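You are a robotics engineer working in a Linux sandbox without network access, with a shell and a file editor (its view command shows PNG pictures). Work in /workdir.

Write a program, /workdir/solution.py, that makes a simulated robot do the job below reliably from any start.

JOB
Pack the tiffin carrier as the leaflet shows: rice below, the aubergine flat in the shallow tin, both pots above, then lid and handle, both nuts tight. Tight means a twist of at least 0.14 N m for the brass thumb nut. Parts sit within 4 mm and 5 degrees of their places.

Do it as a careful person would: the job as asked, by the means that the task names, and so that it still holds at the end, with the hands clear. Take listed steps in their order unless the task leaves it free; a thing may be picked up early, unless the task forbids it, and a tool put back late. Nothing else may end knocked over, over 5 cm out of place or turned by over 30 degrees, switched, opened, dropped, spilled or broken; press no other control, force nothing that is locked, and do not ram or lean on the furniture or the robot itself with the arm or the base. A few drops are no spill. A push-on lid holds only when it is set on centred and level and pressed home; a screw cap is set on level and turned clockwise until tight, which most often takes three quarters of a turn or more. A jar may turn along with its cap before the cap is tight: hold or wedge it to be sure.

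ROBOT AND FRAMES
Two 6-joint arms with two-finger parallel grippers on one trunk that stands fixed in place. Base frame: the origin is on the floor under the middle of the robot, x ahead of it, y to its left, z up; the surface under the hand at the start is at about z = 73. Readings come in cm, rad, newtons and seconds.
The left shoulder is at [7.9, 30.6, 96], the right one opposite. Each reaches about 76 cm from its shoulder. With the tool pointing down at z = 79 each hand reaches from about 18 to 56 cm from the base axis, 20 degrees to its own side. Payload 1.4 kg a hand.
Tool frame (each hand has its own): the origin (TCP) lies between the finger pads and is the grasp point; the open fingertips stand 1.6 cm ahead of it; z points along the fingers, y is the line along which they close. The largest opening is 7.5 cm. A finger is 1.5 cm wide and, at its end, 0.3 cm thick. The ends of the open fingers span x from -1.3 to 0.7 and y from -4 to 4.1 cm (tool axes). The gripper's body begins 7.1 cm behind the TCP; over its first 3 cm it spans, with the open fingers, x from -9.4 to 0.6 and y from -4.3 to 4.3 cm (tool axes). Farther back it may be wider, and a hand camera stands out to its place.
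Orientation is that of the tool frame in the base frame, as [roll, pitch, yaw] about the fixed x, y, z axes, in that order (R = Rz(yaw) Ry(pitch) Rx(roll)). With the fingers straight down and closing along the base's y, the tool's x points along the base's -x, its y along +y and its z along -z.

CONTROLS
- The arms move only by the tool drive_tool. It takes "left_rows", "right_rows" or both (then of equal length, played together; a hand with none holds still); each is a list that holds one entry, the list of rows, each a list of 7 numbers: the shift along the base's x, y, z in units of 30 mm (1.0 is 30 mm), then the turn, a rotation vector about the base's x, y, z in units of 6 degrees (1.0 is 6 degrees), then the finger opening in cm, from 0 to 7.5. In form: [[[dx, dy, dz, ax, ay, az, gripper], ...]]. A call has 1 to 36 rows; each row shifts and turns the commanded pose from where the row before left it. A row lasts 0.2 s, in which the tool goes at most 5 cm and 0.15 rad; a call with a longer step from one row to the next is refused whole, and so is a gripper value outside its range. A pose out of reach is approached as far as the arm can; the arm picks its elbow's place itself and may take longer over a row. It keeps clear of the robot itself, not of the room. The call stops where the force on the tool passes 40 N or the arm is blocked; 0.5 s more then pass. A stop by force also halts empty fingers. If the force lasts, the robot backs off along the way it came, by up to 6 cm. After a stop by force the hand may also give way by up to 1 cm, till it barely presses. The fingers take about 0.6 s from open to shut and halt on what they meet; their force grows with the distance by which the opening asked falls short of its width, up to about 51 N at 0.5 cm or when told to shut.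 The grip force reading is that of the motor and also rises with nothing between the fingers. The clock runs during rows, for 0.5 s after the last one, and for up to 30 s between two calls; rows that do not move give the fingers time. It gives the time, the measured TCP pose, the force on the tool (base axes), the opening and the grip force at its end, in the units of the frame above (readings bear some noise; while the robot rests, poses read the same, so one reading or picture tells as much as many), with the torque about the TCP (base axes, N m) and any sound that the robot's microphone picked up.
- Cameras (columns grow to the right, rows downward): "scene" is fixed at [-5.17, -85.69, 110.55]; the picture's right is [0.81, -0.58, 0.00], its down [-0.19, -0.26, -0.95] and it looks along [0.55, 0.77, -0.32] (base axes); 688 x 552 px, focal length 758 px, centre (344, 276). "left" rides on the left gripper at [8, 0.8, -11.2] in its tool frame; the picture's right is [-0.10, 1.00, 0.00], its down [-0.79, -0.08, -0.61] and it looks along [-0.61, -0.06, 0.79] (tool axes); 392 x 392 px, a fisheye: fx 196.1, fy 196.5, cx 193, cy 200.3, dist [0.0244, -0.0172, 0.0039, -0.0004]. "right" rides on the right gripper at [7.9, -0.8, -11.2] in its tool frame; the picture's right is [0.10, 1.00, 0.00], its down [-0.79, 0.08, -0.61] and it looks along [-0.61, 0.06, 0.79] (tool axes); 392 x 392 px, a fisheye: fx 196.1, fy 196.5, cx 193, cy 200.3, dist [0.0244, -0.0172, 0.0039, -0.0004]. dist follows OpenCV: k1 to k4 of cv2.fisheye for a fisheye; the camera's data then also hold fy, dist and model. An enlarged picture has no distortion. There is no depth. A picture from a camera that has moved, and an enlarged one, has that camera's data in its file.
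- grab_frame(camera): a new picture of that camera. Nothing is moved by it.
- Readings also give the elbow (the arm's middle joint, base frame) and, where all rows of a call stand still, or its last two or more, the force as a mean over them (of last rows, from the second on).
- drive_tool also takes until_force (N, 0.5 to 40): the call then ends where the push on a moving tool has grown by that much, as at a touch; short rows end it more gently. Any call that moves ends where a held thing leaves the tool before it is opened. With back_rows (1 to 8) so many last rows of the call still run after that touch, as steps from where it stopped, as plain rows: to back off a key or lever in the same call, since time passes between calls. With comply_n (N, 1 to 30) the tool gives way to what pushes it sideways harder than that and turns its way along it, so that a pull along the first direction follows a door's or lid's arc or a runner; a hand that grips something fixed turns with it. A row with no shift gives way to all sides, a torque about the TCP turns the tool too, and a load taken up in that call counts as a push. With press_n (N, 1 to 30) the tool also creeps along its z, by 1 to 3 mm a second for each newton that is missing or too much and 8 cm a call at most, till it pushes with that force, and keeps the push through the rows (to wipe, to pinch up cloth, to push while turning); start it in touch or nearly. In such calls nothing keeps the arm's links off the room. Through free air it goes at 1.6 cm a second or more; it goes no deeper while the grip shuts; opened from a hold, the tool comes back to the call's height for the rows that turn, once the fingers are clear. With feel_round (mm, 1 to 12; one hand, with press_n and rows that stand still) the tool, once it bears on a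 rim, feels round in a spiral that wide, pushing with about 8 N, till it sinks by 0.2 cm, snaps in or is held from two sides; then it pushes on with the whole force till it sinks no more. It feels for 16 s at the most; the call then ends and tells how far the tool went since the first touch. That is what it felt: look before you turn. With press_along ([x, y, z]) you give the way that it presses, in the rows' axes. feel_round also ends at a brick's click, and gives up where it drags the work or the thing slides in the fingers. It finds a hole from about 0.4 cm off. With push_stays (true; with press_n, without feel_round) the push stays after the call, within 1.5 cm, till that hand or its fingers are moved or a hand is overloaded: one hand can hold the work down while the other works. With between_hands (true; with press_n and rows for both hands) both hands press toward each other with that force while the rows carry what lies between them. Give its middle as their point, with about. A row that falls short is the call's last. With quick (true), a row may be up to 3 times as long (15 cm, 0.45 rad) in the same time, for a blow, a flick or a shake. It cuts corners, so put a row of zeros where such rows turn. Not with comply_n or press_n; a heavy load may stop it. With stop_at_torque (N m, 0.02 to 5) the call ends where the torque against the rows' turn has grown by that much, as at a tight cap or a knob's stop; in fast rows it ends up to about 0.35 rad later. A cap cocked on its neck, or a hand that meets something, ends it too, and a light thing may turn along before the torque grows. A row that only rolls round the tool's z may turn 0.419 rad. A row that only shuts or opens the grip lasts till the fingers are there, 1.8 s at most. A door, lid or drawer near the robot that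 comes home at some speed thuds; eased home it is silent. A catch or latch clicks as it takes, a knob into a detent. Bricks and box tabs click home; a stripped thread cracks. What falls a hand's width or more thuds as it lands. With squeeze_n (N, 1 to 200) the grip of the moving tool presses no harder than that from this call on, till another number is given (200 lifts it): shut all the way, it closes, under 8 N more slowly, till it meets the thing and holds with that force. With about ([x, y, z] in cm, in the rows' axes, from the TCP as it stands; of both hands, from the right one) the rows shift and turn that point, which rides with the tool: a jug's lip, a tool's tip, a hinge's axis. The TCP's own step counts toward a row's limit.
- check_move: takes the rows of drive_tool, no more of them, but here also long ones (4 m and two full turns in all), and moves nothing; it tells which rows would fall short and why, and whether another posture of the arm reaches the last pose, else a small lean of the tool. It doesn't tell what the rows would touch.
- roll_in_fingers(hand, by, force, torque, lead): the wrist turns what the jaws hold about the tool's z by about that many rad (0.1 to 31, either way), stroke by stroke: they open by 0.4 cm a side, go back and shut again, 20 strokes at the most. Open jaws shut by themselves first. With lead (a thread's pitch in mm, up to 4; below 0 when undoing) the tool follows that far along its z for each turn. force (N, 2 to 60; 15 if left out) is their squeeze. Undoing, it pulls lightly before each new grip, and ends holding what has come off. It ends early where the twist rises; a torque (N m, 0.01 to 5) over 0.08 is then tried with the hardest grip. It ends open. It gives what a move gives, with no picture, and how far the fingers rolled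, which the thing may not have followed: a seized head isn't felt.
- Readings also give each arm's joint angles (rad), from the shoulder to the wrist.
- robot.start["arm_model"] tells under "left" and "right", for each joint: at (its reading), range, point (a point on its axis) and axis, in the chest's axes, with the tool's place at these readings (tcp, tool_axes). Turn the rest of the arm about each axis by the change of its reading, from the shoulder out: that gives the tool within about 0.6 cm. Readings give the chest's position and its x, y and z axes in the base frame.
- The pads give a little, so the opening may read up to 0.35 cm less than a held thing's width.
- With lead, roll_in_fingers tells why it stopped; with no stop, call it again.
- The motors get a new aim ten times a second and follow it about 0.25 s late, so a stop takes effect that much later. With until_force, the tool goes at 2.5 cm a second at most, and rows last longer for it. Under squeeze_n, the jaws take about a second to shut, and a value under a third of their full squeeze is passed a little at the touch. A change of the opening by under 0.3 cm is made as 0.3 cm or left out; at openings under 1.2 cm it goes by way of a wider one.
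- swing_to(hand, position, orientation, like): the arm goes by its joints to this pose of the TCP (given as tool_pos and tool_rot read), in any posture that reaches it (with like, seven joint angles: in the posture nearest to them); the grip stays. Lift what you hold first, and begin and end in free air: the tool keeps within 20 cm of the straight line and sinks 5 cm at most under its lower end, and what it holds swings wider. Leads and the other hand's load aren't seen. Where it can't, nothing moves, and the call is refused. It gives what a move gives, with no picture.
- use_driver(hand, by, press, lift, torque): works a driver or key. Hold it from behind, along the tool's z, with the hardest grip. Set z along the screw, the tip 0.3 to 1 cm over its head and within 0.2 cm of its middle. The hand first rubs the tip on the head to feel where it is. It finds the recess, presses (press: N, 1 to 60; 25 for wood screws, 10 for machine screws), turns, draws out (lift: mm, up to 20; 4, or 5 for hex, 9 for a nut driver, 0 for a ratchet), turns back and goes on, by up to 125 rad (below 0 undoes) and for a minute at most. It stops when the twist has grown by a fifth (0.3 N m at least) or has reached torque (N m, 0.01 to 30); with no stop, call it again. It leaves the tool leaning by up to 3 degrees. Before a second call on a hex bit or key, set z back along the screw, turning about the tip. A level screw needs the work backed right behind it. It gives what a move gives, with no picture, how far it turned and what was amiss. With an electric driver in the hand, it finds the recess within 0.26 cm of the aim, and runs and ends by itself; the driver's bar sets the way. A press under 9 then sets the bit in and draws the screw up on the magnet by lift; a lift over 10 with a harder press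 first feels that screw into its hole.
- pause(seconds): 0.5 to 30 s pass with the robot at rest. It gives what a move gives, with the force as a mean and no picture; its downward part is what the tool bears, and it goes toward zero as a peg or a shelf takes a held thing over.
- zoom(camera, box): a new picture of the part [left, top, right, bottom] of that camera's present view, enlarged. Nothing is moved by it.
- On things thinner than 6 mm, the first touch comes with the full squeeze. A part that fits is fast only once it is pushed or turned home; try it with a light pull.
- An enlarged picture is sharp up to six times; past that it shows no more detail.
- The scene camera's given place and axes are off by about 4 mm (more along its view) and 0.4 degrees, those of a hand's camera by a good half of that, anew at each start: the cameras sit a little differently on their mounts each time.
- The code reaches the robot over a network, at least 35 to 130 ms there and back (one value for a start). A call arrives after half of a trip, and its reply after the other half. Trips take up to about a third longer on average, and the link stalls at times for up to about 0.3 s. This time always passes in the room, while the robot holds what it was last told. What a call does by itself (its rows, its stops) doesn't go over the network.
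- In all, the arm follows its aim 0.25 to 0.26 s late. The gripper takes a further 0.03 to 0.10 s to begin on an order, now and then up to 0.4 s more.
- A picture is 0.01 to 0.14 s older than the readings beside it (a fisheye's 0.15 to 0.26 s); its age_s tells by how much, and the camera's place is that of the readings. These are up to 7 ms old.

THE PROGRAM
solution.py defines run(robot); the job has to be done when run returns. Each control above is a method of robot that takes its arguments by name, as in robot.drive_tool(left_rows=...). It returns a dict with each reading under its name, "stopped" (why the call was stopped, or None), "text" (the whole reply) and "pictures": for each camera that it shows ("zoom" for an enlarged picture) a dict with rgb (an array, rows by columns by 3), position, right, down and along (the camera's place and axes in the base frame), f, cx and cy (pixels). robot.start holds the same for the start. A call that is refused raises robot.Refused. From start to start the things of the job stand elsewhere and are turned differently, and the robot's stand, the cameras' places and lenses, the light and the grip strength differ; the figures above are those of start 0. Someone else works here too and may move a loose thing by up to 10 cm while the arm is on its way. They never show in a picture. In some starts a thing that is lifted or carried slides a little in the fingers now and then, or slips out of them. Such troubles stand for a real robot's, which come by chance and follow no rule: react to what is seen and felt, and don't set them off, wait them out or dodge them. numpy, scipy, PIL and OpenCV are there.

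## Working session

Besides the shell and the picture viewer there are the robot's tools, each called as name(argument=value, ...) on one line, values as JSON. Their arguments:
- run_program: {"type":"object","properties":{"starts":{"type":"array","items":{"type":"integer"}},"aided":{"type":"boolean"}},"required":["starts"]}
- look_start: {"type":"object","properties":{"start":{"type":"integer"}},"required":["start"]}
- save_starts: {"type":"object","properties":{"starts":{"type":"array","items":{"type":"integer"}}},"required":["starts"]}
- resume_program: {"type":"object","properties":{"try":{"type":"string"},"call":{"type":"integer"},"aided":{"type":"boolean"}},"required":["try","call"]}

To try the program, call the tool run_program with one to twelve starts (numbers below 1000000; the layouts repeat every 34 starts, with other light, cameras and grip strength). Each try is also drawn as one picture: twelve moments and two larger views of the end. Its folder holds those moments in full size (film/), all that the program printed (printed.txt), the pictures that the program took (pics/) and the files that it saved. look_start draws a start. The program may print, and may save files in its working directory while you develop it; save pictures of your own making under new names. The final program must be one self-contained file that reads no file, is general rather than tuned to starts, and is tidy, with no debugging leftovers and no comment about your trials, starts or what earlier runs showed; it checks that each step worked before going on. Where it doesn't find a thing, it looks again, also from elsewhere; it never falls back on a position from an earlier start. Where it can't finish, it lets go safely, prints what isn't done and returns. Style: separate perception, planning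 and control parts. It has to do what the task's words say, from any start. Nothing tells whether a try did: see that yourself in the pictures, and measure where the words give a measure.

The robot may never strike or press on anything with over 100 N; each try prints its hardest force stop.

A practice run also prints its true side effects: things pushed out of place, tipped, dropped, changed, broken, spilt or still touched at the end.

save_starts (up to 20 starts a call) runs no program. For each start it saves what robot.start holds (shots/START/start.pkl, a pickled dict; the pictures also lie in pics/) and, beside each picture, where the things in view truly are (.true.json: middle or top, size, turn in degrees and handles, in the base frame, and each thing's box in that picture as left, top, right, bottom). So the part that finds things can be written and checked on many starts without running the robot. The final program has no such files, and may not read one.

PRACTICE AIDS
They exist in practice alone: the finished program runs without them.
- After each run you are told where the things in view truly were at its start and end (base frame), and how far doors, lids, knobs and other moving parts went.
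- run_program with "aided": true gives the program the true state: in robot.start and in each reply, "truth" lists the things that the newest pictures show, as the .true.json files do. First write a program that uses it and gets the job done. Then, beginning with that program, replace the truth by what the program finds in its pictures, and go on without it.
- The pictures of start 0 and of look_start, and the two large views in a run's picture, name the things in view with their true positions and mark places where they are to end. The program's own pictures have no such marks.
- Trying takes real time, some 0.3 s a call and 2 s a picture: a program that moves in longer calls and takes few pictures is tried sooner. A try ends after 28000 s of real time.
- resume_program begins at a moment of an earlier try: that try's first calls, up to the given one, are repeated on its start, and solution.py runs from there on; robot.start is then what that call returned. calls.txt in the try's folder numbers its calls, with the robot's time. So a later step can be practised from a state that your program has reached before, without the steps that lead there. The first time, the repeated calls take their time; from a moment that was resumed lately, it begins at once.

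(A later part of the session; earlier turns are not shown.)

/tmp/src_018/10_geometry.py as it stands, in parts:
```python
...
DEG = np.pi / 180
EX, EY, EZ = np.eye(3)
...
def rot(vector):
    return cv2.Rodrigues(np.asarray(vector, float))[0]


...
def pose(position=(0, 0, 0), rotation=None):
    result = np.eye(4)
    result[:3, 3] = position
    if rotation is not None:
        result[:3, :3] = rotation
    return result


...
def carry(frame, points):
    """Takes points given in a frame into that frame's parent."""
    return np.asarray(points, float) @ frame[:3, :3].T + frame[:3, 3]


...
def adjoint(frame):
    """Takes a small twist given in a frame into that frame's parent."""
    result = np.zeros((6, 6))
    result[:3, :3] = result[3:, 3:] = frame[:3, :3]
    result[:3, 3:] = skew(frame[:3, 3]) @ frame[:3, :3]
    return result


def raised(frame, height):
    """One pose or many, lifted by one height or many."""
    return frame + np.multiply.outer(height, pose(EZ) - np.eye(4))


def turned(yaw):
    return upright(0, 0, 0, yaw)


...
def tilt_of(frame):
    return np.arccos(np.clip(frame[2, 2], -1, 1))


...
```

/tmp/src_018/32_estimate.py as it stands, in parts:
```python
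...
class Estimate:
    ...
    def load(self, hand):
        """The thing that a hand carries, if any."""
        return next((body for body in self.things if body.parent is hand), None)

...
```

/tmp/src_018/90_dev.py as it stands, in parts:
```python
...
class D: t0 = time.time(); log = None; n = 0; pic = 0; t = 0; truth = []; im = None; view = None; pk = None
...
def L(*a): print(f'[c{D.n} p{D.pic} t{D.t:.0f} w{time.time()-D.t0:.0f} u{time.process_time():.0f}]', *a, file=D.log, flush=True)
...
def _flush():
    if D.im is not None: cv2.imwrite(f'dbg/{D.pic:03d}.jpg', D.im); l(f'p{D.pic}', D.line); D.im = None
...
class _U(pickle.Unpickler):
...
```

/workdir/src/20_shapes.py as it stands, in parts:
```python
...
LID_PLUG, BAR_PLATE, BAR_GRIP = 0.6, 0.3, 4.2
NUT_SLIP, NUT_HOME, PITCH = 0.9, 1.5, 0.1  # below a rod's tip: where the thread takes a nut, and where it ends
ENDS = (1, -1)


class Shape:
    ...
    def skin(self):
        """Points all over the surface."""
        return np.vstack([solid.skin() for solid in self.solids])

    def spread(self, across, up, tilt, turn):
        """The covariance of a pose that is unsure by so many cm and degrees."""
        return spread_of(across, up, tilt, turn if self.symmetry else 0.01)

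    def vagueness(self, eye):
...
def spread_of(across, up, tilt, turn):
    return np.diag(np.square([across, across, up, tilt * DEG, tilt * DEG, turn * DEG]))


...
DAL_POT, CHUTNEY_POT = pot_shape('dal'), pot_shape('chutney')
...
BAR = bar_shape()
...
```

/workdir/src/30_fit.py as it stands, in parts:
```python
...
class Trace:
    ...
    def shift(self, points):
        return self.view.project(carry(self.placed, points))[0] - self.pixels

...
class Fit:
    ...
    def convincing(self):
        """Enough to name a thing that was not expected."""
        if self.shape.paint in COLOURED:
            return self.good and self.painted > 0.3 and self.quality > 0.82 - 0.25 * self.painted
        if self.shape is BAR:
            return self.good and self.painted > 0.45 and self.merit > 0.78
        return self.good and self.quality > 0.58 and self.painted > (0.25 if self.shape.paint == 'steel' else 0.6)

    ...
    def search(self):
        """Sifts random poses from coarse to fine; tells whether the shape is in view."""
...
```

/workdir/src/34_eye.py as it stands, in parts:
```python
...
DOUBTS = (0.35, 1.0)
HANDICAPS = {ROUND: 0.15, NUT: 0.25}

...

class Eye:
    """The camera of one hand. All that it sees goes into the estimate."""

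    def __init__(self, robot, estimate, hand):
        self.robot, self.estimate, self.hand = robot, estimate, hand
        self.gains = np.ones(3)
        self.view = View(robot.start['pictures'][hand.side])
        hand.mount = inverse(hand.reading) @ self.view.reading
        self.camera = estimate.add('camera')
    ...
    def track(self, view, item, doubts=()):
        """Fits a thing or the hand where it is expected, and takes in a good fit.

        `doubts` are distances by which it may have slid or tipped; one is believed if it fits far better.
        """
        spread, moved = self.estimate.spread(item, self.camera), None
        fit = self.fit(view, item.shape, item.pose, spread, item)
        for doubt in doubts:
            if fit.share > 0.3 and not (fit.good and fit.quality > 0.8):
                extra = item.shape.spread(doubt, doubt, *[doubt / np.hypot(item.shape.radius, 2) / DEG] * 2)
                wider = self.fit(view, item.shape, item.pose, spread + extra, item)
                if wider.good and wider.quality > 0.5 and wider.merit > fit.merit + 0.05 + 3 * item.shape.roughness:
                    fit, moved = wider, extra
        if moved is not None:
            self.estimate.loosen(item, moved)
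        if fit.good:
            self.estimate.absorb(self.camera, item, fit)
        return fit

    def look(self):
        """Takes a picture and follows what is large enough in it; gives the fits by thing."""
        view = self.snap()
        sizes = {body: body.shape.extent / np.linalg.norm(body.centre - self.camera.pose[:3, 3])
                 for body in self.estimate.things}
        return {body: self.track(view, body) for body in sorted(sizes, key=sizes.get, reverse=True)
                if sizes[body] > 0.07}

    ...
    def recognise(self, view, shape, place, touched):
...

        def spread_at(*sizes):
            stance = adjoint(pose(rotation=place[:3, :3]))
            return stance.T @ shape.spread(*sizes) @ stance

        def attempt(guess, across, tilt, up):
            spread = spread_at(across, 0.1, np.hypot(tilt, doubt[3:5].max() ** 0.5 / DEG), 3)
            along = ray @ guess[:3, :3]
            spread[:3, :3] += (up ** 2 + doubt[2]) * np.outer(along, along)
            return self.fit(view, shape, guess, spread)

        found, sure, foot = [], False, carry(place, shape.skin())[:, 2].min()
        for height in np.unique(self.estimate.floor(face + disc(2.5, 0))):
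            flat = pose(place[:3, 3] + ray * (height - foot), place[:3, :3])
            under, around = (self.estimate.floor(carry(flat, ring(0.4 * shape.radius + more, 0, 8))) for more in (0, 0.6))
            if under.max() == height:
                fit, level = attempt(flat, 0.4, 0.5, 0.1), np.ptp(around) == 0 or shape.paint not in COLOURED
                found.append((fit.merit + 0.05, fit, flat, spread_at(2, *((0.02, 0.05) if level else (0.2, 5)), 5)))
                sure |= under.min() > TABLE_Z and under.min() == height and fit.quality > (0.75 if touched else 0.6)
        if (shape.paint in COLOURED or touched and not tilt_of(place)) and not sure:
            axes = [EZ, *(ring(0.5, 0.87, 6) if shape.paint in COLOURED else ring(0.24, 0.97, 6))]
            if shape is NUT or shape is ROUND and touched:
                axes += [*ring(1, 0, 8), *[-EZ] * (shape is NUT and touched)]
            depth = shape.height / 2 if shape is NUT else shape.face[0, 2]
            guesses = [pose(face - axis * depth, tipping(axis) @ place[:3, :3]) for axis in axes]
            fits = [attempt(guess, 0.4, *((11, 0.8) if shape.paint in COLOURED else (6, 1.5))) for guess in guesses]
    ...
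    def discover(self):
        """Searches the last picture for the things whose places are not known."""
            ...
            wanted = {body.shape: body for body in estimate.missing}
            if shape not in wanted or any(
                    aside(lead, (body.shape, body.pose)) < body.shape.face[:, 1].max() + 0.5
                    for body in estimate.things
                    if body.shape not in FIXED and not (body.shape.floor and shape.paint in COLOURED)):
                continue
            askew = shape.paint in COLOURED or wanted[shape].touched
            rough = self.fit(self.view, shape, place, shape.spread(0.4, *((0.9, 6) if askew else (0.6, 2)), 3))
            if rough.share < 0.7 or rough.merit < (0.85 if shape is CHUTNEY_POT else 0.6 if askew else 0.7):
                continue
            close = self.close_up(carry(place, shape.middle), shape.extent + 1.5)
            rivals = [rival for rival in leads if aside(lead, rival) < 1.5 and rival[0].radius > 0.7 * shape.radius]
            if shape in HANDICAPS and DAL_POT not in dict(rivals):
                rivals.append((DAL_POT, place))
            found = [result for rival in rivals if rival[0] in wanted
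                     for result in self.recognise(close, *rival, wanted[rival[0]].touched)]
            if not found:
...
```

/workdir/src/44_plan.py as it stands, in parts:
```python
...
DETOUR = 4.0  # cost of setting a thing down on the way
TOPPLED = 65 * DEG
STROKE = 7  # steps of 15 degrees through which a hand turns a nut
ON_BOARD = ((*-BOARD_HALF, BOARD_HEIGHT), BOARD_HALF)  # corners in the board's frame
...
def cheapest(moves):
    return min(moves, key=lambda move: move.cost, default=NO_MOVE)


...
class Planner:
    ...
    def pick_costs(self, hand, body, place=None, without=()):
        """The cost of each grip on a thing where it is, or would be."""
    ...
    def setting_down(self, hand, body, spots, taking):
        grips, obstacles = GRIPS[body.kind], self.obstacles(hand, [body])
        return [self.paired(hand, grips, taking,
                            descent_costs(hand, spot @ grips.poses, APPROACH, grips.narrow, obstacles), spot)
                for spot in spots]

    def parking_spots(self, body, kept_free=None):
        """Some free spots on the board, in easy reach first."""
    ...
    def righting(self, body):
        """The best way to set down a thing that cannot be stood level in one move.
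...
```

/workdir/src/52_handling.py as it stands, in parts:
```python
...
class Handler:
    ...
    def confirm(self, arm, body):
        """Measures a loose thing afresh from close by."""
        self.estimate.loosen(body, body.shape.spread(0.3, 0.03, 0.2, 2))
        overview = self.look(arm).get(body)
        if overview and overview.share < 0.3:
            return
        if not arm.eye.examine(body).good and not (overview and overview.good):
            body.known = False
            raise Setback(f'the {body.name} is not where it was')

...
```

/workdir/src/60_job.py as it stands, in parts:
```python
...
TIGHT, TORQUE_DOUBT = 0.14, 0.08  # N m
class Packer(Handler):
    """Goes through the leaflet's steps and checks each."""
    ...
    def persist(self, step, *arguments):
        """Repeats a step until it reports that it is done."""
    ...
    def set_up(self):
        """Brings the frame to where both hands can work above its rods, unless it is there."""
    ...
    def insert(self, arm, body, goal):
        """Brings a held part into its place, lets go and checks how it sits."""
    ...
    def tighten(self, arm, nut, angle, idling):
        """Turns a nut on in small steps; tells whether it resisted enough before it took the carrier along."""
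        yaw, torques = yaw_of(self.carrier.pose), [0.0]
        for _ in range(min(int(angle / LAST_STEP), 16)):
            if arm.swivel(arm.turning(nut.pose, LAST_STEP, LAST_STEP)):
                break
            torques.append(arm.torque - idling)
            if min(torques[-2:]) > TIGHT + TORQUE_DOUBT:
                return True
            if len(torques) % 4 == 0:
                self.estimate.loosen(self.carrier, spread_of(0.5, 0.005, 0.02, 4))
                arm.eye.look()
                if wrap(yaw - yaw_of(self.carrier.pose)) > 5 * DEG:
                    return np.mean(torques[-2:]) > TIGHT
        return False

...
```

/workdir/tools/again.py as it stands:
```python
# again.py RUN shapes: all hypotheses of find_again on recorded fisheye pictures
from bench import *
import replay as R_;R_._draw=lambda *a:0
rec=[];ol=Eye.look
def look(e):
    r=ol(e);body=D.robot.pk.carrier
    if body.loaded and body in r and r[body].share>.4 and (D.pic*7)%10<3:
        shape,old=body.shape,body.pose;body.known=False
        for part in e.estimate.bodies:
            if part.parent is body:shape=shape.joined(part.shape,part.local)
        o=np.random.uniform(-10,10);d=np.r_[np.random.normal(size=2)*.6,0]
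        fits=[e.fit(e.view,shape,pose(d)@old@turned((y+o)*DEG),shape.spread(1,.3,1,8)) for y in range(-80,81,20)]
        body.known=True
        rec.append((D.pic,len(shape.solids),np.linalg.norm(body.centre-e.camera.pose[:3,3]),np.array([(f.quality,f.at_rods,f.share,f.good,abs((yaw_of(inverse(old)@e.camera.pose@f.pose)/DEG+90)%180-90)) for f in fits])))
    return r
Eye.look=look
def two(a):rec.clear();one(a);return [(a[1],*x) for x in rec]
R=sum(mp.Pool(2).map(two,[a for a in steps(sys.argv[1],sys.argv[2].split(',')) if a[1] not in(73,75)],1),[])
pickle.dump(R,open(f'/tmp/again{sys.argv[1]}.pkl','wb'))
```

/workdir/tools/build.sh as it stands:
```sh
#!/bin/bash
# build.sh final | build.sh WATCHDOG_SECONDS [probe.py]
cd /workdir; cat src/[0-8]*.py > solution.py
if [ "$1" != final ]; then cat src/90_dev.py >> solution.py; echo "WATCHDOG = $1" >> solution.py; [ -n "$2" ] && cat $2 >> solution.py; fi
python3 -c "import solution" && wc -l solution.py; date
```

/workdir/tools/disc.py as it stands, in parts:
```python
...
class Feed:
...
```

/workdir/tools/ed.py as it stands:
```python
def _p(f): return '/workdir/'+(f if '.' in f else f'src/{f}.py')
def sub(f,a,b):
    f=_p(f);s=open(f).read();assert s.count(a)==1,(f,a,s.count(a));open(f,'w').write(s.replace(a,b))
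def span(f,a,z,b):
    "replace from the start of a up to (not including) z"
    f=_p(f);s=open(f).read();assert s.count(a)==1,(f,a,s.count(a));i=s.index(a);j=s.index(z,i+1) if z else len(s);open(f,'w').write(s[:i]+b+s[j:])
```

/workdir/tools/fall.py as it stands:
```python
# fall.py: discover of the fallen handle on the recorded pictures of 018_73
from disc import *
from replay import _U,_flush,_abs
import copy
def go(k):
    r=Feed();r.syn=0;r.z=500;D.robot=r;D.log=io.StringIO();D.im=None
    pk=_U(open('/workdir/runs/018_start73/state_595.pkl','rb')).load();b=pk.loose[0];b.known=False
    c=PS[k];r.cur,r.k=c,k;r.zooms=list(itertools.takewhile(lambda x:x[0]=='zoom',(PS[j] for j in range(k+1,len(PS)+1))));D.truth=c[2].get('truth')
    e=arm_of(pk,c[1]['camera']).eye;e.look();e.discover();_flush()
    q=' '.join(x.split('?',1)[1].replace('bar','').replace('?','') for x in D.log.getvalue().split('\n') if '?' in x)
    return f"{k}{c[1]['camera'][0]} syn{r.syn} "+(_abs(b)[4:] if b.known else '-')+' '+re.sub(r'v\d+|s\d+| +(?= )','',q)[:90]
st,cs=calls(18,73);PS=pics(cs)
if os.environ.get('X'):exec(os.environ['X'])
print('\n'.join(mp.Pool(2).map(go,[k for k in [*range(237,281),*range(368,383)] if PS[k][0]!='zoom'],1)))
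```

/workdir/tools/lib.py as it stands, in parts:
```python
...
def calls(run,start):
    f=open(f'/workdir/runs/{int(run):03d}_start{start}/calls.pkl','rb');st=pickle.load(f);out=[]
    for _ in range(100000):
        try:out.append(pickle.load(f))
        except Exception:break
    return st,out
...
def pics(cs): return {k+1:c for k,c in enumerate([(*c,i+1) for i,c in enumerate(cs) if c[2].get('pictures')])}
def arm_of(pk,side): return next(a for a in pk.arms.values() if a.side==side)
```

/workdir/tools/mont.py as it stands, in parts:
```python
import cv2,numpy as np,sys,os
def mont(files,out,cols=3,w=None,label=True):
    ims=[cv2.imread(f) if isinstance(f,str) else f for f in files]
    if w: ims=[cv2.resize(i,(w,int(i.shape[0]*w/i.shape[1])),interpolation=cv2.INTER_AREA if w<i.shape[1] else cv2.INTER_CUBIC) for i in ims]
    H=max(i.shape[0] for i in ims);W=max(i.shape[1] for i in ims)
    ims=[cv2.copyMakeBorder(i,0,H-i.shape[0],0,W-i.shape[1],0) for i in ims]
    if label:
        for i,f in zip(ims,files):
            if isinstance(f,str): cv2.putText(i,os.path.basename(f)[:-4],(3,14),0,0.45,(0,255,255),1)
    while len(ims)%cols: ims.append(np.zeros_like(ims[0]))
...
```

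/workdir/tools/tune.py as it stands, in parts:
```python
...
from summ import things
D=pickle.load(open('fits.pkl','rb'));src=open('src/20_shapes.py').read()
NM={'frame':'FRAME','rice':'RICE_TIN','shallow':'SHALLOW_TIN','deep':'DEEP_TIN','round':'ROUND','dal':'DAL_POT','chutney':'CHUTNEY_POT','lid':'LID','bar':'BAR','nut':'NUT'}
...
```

```bash
cd /workdir; V=1 timeout 500 python3 tools/disc.py 17:{37,44,47,48,58,62,74,76,85,86,90,98} 18:{62,70,73,75,77,79,87,89,91,95,97,99} > /tmp/disc.txt 2>&1; grep -o "?bar[^?]*" /tmp/disc.txt | tr -d '\n' | sed 's/?bar//g; s/v[0-9]*//g'; echo; tail -1 /tmp/disc.txt | tr ';' '\n' | grep "bar" | cut -c1-90;  grep -c "; bar \|t bar " /tmp/disc.txt
```

```text
! 40p44  83p93  86p92 ! 18p0  62p35  64p46 ! 21p0  63p52  49p30 ! 22p0  73p67  46p48  81p93 ! 36s12p37  79p90  50p66 ! 23p0  78p88 ! 22p0  58p68  55p45 ! 25p0 ! 37p38 ! 34p14  56p73  78p82  80p91  78p93  86p84 ! 19p0  61p43  60p40 ! 19p0  58p67  47p52  84p93  54p52 ! 21p0  51p62  53p58 ! 20p21  60p74 ! 40p40  86p87 
 17:47 n8 syn5 BAD p18 round [23.2 31.5 75. ] t1 err[-0.2  0.  -0.3] T9 MISS-bar
 18:62 n8 syn4 BAD p7 round [45.9 42.3 75. ] t0 err[ 0.7  0.5 -0.4] T9 BAD p14 round [20.7
22
```

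```bash
cd /workdir; cat > tools/_e.py <<'E'
from ed import *
sub('30_fit',"self.painted > 0.45 and self.merit > 0.78","self.painted > 0.3 and self.merit > 0.76")
sub('20_shapes',"""    def spread(self, across, up, tilt, turn):
        \"\"\"The covariance of a pose that is unsure by so many cm and degrees.\"\"\"
        return spread_of(across, up, tilt, turn if self.symmetry else 0.01)
""","""    def spread(self, across, up, tilt, turn, stance=np.eye(4)):
        \"\"\"The covariance of a pose that is unsure by so many cm and degrees, upright or in some other stance.\"\"\"
        turn_up = adjoint(pose(rotation=stance[:3, :3]))
        return turn_up.T @ spread_of(across, up, tilt, turn if self.symmetry else 0.01) @ turn_up
""")
span('34_eye',"        def spread_at(*sizes):","        def attempt(","")
sub('34_eye',"spread_at(across, 0.1, np.hypot(tilt, doubt[3:5].max() ** 0.5 / DEG), 3)","shape.spread(across, 0.1, np.hypot(tilt, doubt[3:5].max() ** 0.5 / DEG), 3, place)")
sub('34_eye',"spread_at(2, *((0.02, 0.05) if level else (0.2, 5)), 5)","shape.spread(2, *((0.02, 0.05) if level else (0.2, 5)), 5, place)")
sub('34_eye',"                extra = item.shape.spread(doubt, doubt, *[doubt / np.hypot(item.shape.radius, 2) / DEG] * 2)\n","                extra = slippage(item, doubt)\n")
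sub('34_eye',"class Eye:","""def slippage(body, way):
    \"\"\"The covariance of the pose of a thing that has slid or tipped by about some way.\"\"\"
    shape, angle = body.shape, way / np.hypot(body.shape.radius, 2) / DEG
    if shape is BAR and body.parent:  # in the fingers, it rolls about its grip
        roll = 1.3 * way * np.r_[EY, EX / BAR_GRIP]
        return shape.spread(way / 2, way / 2, angle, angle) + np.outer(roll, roll)
    if shape is BAR and tilt_of(body.pose) > TOPPLED:
        return shape.spread(way, way / 5, angle / 5, angle, body.pose)
    return shape.spread(way, way, angle, angle)


class Eye:""")
sub('44_plan',"TOPPLED = 65 * DEG\n","")
sub('20_shapes',"ENDS = (1, -1)\n","ENDS = (1, -1)\nTOPPLED = 65 * DEG\n")
sub('34_eye',"rough.merit < (0.85 if shape is CHUTNEY_POT else 0.6 if askew else 0.7):","rough.merit < PROMISING.get(shape, 0.6 if askew else 0.7):")
sub('34_eye',"HANDICAPS = {","PROMISING = {CHUTNEY_POT: 0.85, BAR: 0.52}  # merit of a sighting that is worth a closer look\nHANDICAPS = {")
sub('52_handling',"body.shape.spread(0.3, 0.03, 0.2, 2))","body.shape.spread(0.3, 0.03, 0.2, 2, body.pose))")
E
python3 tools/_e.py
cat > tools/_a.py <<'E'
from disc import *
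from replay import _U,_flush,_abs,_rel
def feed(r,PS,k):
    c=PS[k];r.cur,r.k=c,k;r.zooms=list(itertools.takewhile(lambda x:x[0]=='zoom',(PS[j] for j in range(k+1,len(PS)+1))));D.truth=c[2].get('truth');return c[1]['camera']
st,cs=calls(18,73);PS=pics(cs)
for ks in ((274,276,278,280,282),(320,322,324,326,328),(375,377)):
    r=Feed();r.syn=0;r.z=500;D.robot=r;D.log=io.StringIO();D.im=None
    pk=_U(open('/workdir/runs/018_start73/state_595.pkl','rb')).load();b=pk.loose[0];b.known=False
    a=arm_of(pk,feed(r,PS,ks[0]));a.eye.look();a.eye.discover()
    for k in ks[1:]:
        feed(r,PS,k)
        try:pk.confirm(a,b)
        except Setback:b.known=True
    _flush();print(re.sub(r'\[c[^]]*\]|\n +p\d+|boar \d+|plat \d+','',D.log.getvalue()))
E
python3 tools/_a.py; V=75:526,75:525,75:524,75:523,75:522 python3 tools/bench.py 18 bar | cut -c1-170 | tail -22
```

```text
    p274  fram 69  
 discover left bar [40.5 28.5 75. ] t97 err[ 0.6 -0.3 -0.1] T97 | missing [] ?bar 64v100p86   bar 65  
 confirm bar [40.4 28.6 75. ] t97 err[ 0.5 -0.2 -0.1] T97 bar 69   bar 71  
 confirm bar [40.4 28.6 75. ] t97 err[ 0.5 -0.2 -0.1] T97 bar 74    bar 64 
 confirm bar [40.4 28.6 75. ] t97 err[ 0.5 -0.2 -0.1] T97 bar 63    bar 43 
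 confirm bar [40.4 28.6 75. ] t97 err[ 0.5 -0.2 -0.1] T97 ~bar 73v79p83 

    p320  fram 63  
 discover left bar [40.4 28.6 75. ] t97 err[ 0.5 -0.2 -0.1] T97 | missing [] ?bar 71v100p85   bar 62  
 confirm bar [40.4 28.5 75. ] t97 err[ 0.5 -0.3 -0.1] T97 bar 72   bar 72  
 confirm bar [40.4 28.5 75. ] t97 err[ 0.5 -0.3 -0.1] T97 bar 78    bar 67 
 confirm bar [40.4 28.6 75. ] t97 err[ 0.5 -0.2 -0.1] T97 bar 62    bar 45 
 confirm bar [40.5 28.6 75.1] t96 err[ 0.6 -0.2 -0. ] T97 bar 69s23 

    p375   
 discover left bar [40.3 28.6 75. ] t97 err[ 0.4 -0.2 -0.1] T97 | missing [] ?bar 77v100p88   bar 66  
 confirm bar [40.4 28.6 75. ] t97 err[ 0.5 -0.2 -0.1] T97 bar 71 
Traceback (most recent call last):
  File "/workdir/tools/bench.py", line 47, in <module>
    print(P,len(res),'steps',len(A),'obs; xy',np.percentile(A[:,0],[50,90,97,100]),'|z|',np.percentile(abs(A[:,1]),[50,90,97,100]),'zmean %.2f'%np.median(A[:,1]),'tilt',np.percentile(abs(A[:,2]),[50,90,100]))
                                                            ~^^^^^
IndexError: too many indices for array: array is 1-dimensional, but 2 were indexed
```

```bash
cd /workdir; c=$(grep "STEP pack \['bar'" runs/018_start75/log.txt | sed 's/\[c\([0-9]*\).*/\1/'); V=75:$c python3 tools/bench.py 18 bar | cut -c1-170 | tail -12; python3 tools/bench.py 18 bar | cut -c1-600; python3 tools/bench.py 17 bar | cut -c1-600
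```

```text
[c550 p246] obs bar rel [-0.22 1.13 18.3 ] ax[ -5.2 -14.9] TRUE [-0.23 1.13 18.3 ] t16
 p246 fram 43 bar 64 
 p247 boar! 36v57p100 bar 68 fram 77 plat 98 
 p248 fram 79 bar 68 
[c554 p249] obs bar rel [-0.21 0.1 17.51] ax[ -4.9 -13.1] TRUE [-0.17 0.1 17.48] t14
 p249 fram 44 bar 66 
 p250 boar! 33v53p100 bar 70 fram 74 plat 96 
 p251 fram 75 bar 69 
[c564 p252] obs bar rel [-0.08 -0.19 15.95] ax[ -5. -12.4] TRUE [-0.06 -0.21 15.87] t13
 p252 fram 49 bar 62 
{} 1 steps 4 obs; xy [0.03 0.09 0.11 0.12] |z| [0.03 0.07 0.08 0.08] zmean 0.03 tilt [0.29 0.69 0.83]
   []
{} 11 steps 60 obs; xy [0.09 0.15 0.19 0.22] |z| [0.05 0.12 0.16 0.45] zmean 0.05 tilt [0.36 0.83 1.48]
   []
{} 12 steps 59 obs; xy [0.07 0.14 0.15 0.16] |z| [0.04 0.09 0.1  0.13] zmean 0.04 tilt [0.37 0.66 1.08]
   []
```

```bash
cd /workdir; for s in 89 91 70 62; do echo == $s; grep "^    sw" runs/018_start$s/log.txt | grep -B1 "sw0.05" | sed 's/    sw//; s/ z90.7//; s/0.05 //' | tr '\n' '|'; echo; done; grep "^    sw[0-9]" runs/018_start91/log.txt | head -16 | sed 's/    sw//' | tr '\n' '|'; python3 - <<'E'
import sys;sys.path.insert(0,'tools')
from lib import *
st,cs=calls(18,89)
T=cs[-1][2].get('truth')
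print(type(T), T.keys() if isinstance(T,dict) else '')
for t in (T['things'] if isinstance(T,dict) else T):
    if 'nut' in t['name']:print(t)
E
```

```text
== 89
-0.54 T0.02 y104 F-32|T0.30 y103 F-32|T0.29 y101 F-32|--|-1.47 T0.00 y49 F-32|T0.27 y48 F-32|T0.28 y46 F-32|T0.27 y43 F-32|T0.69 y42 F-32|T0.88 y42 F-32|
== 91
-2.70 T-0.04 y40 F-120|T0.11 y40 F-120|T0.22 y40 F-120|T0.19 y38 F-120|T0.28 y36 F-120|T0.27 y34 F-120|T0.42 y32 F-120|T0.65 y32 F-120|--|-0.42 T-y125 F-120|T0.21 y123 F-120|T0.29 y120 F-120|T0.28 y118 F-120|
== 70
-0.33 T0.00 y59 F-30|T0.26 y57 F-30|T0.28 y55 F-30|T0.24 y52 F-30|T0.45 y50 F-31|T0.68 y49 F-31|--|-0.62 T-y-157 F-31|T0.25 y-158 F-31|T0.23 y-160 F-31|T0.28 y-160 F-31|T0.25 y-163 F-31|T0.26 y-165 F-31|T0.39 y-166 F-31|T0.59 y-166 F-31|
== 62
-0.43 T0.00 y-118 F-122|T0.28 y-119 F-122|T0.29 y-122 F-122|T0.40 y-124 F-123|--|-0.59 T-y-125 F-122|T0.26 y-126 F-122|T0.25 y-128 F-122|T0.26 y-131 F-122|T0.28 y-133 F-122|T0.32 y-135 F-122|
3.40 T0.06 y-45 z91.2 F-121|3.40 T0.06 y121 z91.2 F-121|3.40 T0.02 y-71 z91.1 F-121|3.40 T0.01 y93 z91.1 F-121|3.40 T0.07 y-100 z91.0 F-120|3.40 T0.05 y62 z91.0 F-120|3.40 T0.05 y-129 z90.9 F-120|3.40 T0.03 y34 z90.9 F-120|3.40 T0.06 y-157 z90.8 F-120|3.40 T0.03 y7 z90.8 F-120|3.40 T0.01 y177 z90.7 F-120|3.40 T-0.23 y40 z90.7 F-120|0.05 T0.11 y40 z90.7 F-120|0.05 T0.22 y40 z90.7 F-120|0.05 T0.19 y38 z90.7 F-120|0.05 T0.28 y36 z90.7 F-120|<class 'list'> 
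{'name': 'brass thumb nut', 'centre': [40.5, -10.7, 90.7], 'size': [2.6, 2.6, 1.6], 'yaw': 42.0, 'tilt': 0, 'foot_top_z': [89.9, 91.5]}
{'name': 'brass thumb nut', 'centre': [28.0, -2.8, 90.7], 'size': [2.6, 2.6, 1.6], 'yaw': 101.0, 'tilt': 0, 'foot_top_z': [89.9, 91.5]}
```

```bash
cd /workdir; cat > tools/_e.py <<'E'
from ed import *
sub('60_job',"if min(torques[-2:]) > TIGHT + TORQUE_DOUBT:","if min(torques[-2:]) > TIGHT and np.mean(torques[-2:]) > TIGHT + TORQUE_DOUBT:")
E
python3 tools/_e.py
cat > probes/tip.py <<'E'
def _tip(robot):
    s = Packer(robot); s.persist(s.get_bearings); s.search([s.carrier, *s.loose]); s.set_up()
    b = next(x for x in s.loose if x.shape is BAR); pl = s.planner
    def tip(a):
        s.search([b], b.centre); L('PROBE tip', a)
        t = pose(rotation=rot(EX * a * DEG)); t = raised(t, -carry(t, BAR.skin())[:, 2].min())
        sp = np.array([x @ turned(y) for x in pl.parking_spots(b)[D.start % 5::3] for y in (0, np.pi)])
        s.shift(b, cheapest(m for h in s.arms for m in pl.setting_down(h, b, sp @ t, pl.pick_costs(h, b))))
        return True
    def right():
        s.search([b], b.centre)
        if tilt_of(b.pose) < TOPPLED: L('PROBE upright'); return True
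        s.shift(b, pl.righting(b))
    s.persist(tip, 50); s.persist(right)
PROBES = {'all': _tip}
E
tools/build.sh 1200 probes/tip.py; (DEV=probes/tip.py timeout 200 python3 tools/dry.py 5 2>&1 | tail -3 | cut -c1-300) ; (timeout 300 python3 tools/dry.py 11 32 2>&1 | tail -4 | cut -c1-300)
```

```text
2597 solution.py
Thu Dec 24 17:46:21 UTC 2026
5 site (34, 6, -120) ['handle'] hand:l0/0.0 > fram:l22/0.0 > hand:l22/0.0 > | 109s 48c 32p 
  File "/workdir/src/52_handling.py", line 175, in <genexpr>
    self.carrier_seen = not near or any(fit.good and fit.at_rods > 0.25 for fit in fits)
                                                     ^^^^^^^^^^^
AttributeError: type object 'F' has no attribute 'at_rods'
```

```bash
cd /workdir; grep -n "class F" tools/dry.py; sed -i 's/^class F: *good/class F: at_rods=1; good/; s/^class F:good/class F:at_rods=1;good/' tools/dry.py; grep -n "class F" tools/dry.py; (timeout 300 python3 tools/dry.py 11 32 2>&1 | tail -4 | cut -c1-400); FALL=1 timeout 200 python3 tools/dry.py 5 2>&1 | tail -3 | cut -c1-400; grep -n "DEV" tools/dry.py
```

```text
27:class F: good=True;share=1;quality=.8;painted=1;merit=1.3;surprise=0;convincing=True
27:class F: at_rods=1; good=True;share=1;quality=.8;painted=1;merit=1.3;surprise=0;convincing=True
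11 site (34, 6, -120) ['lid', 'handle'] lid:r11/0.0 > hand:l0/0.0 > fram:l22/0.0 > rice:l11/1.9 shal:l11/1.5 aube:l0/3.5 aube:l0/3.5 aube:l22/3.5 deep:r22/1.6 dal :r33/3.1 chut:r11/2.4 lid:r22/1.6 hand:l0/1.4 nut:r11/1.7 S195/6 S195/6 nut:r33/2.6 S195/6 The carrier is packed, and both nuts are tight.
| 851s 417c 312p 
32 site (34, 4, -120) ['handle'] hand:r11/0.0 > fram:l22/0.0 > rice:l11/1.9 shal:l11/1.5 aube:l11/3.6 aube:l11/4.0 aube:l22/3.2 deep:r22/1.5 dal :r33/3.1 chut:r11/2.4 lid:r22/1.6 hand:r22/1.3 nut:r11/1.7 S195/7 S195/6 nut:l22/1.9 S195/6 The carrier is packed, and both nuts are tight.
| 807s 390c 300p 
5 site (34, 6, -120) ['handle'] hand:l0/0.0 > fram:l22/0.0 > rice:l11/1.8 shal:l11/1.7 aube:l0/3.0 aube:l0/4.2 aube:l33/3.7 deep:r22/1.5 dal :r33/2.9 chut:r11/2.4 lid:r22/1.6 FALL [43. 29. 75.] 10.2 hand:l-4/0.0 > NOWAY left [(array([ 37.6, -21.1,  83.1]), -120, 9, array([-1.08,  0.96,  1.64, -0.77,  0.04,  1.42]), np.float64(0.52)), (array([26. , 28. , 99.5]), -71, 45, array([ 0.34, -0.34,  1.88,
| 406s 190c 209p 
89:if os.environ.get('DEV'):
91:    if os.environ['DEV']!='1':exec(open('/workdir/'+os.environ['DEV']).read())
```

```bash
cd /workdir && ls && wc -l src/*.py && ls probes runs | tail -40
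```

```text
cal1.pkl
fits.pkl
pics
probes
runs
shots
solution.py
src
start0
tools
   234 src/10_geometry.py
   198 src/20_shapes.py
   342 src/30_fit.py
   220 src/32_estimate.py
   304 src/34_eye.py
    55 src/40_kinematics.py
   138 src/42_grips.py
   338 src/44_plan.py
   126 src/50_arm.py
   235 src/52_handling.py
   275 src/60_job.py
   116 src/90_dev.py
  2581 total
013_start26
014_start26
015_start34
015_start35
015_start37
015_start40
015_start42
015_start48
015_start49
015_start51
015_start52
015_start56
015_start62
015_start64
016_start56
016_start64
017_start37
017_start44
017_start47
017_start48
017_start58
017_start62
017_start74
017_start76
017_start85
017_start86
017_start90
017_start98
018_start62
018_start70
018_start73
018_start75
018_start77
018_start79
018_start87
018_start89
018_start91
018_start95
018_start97
018_start99
```

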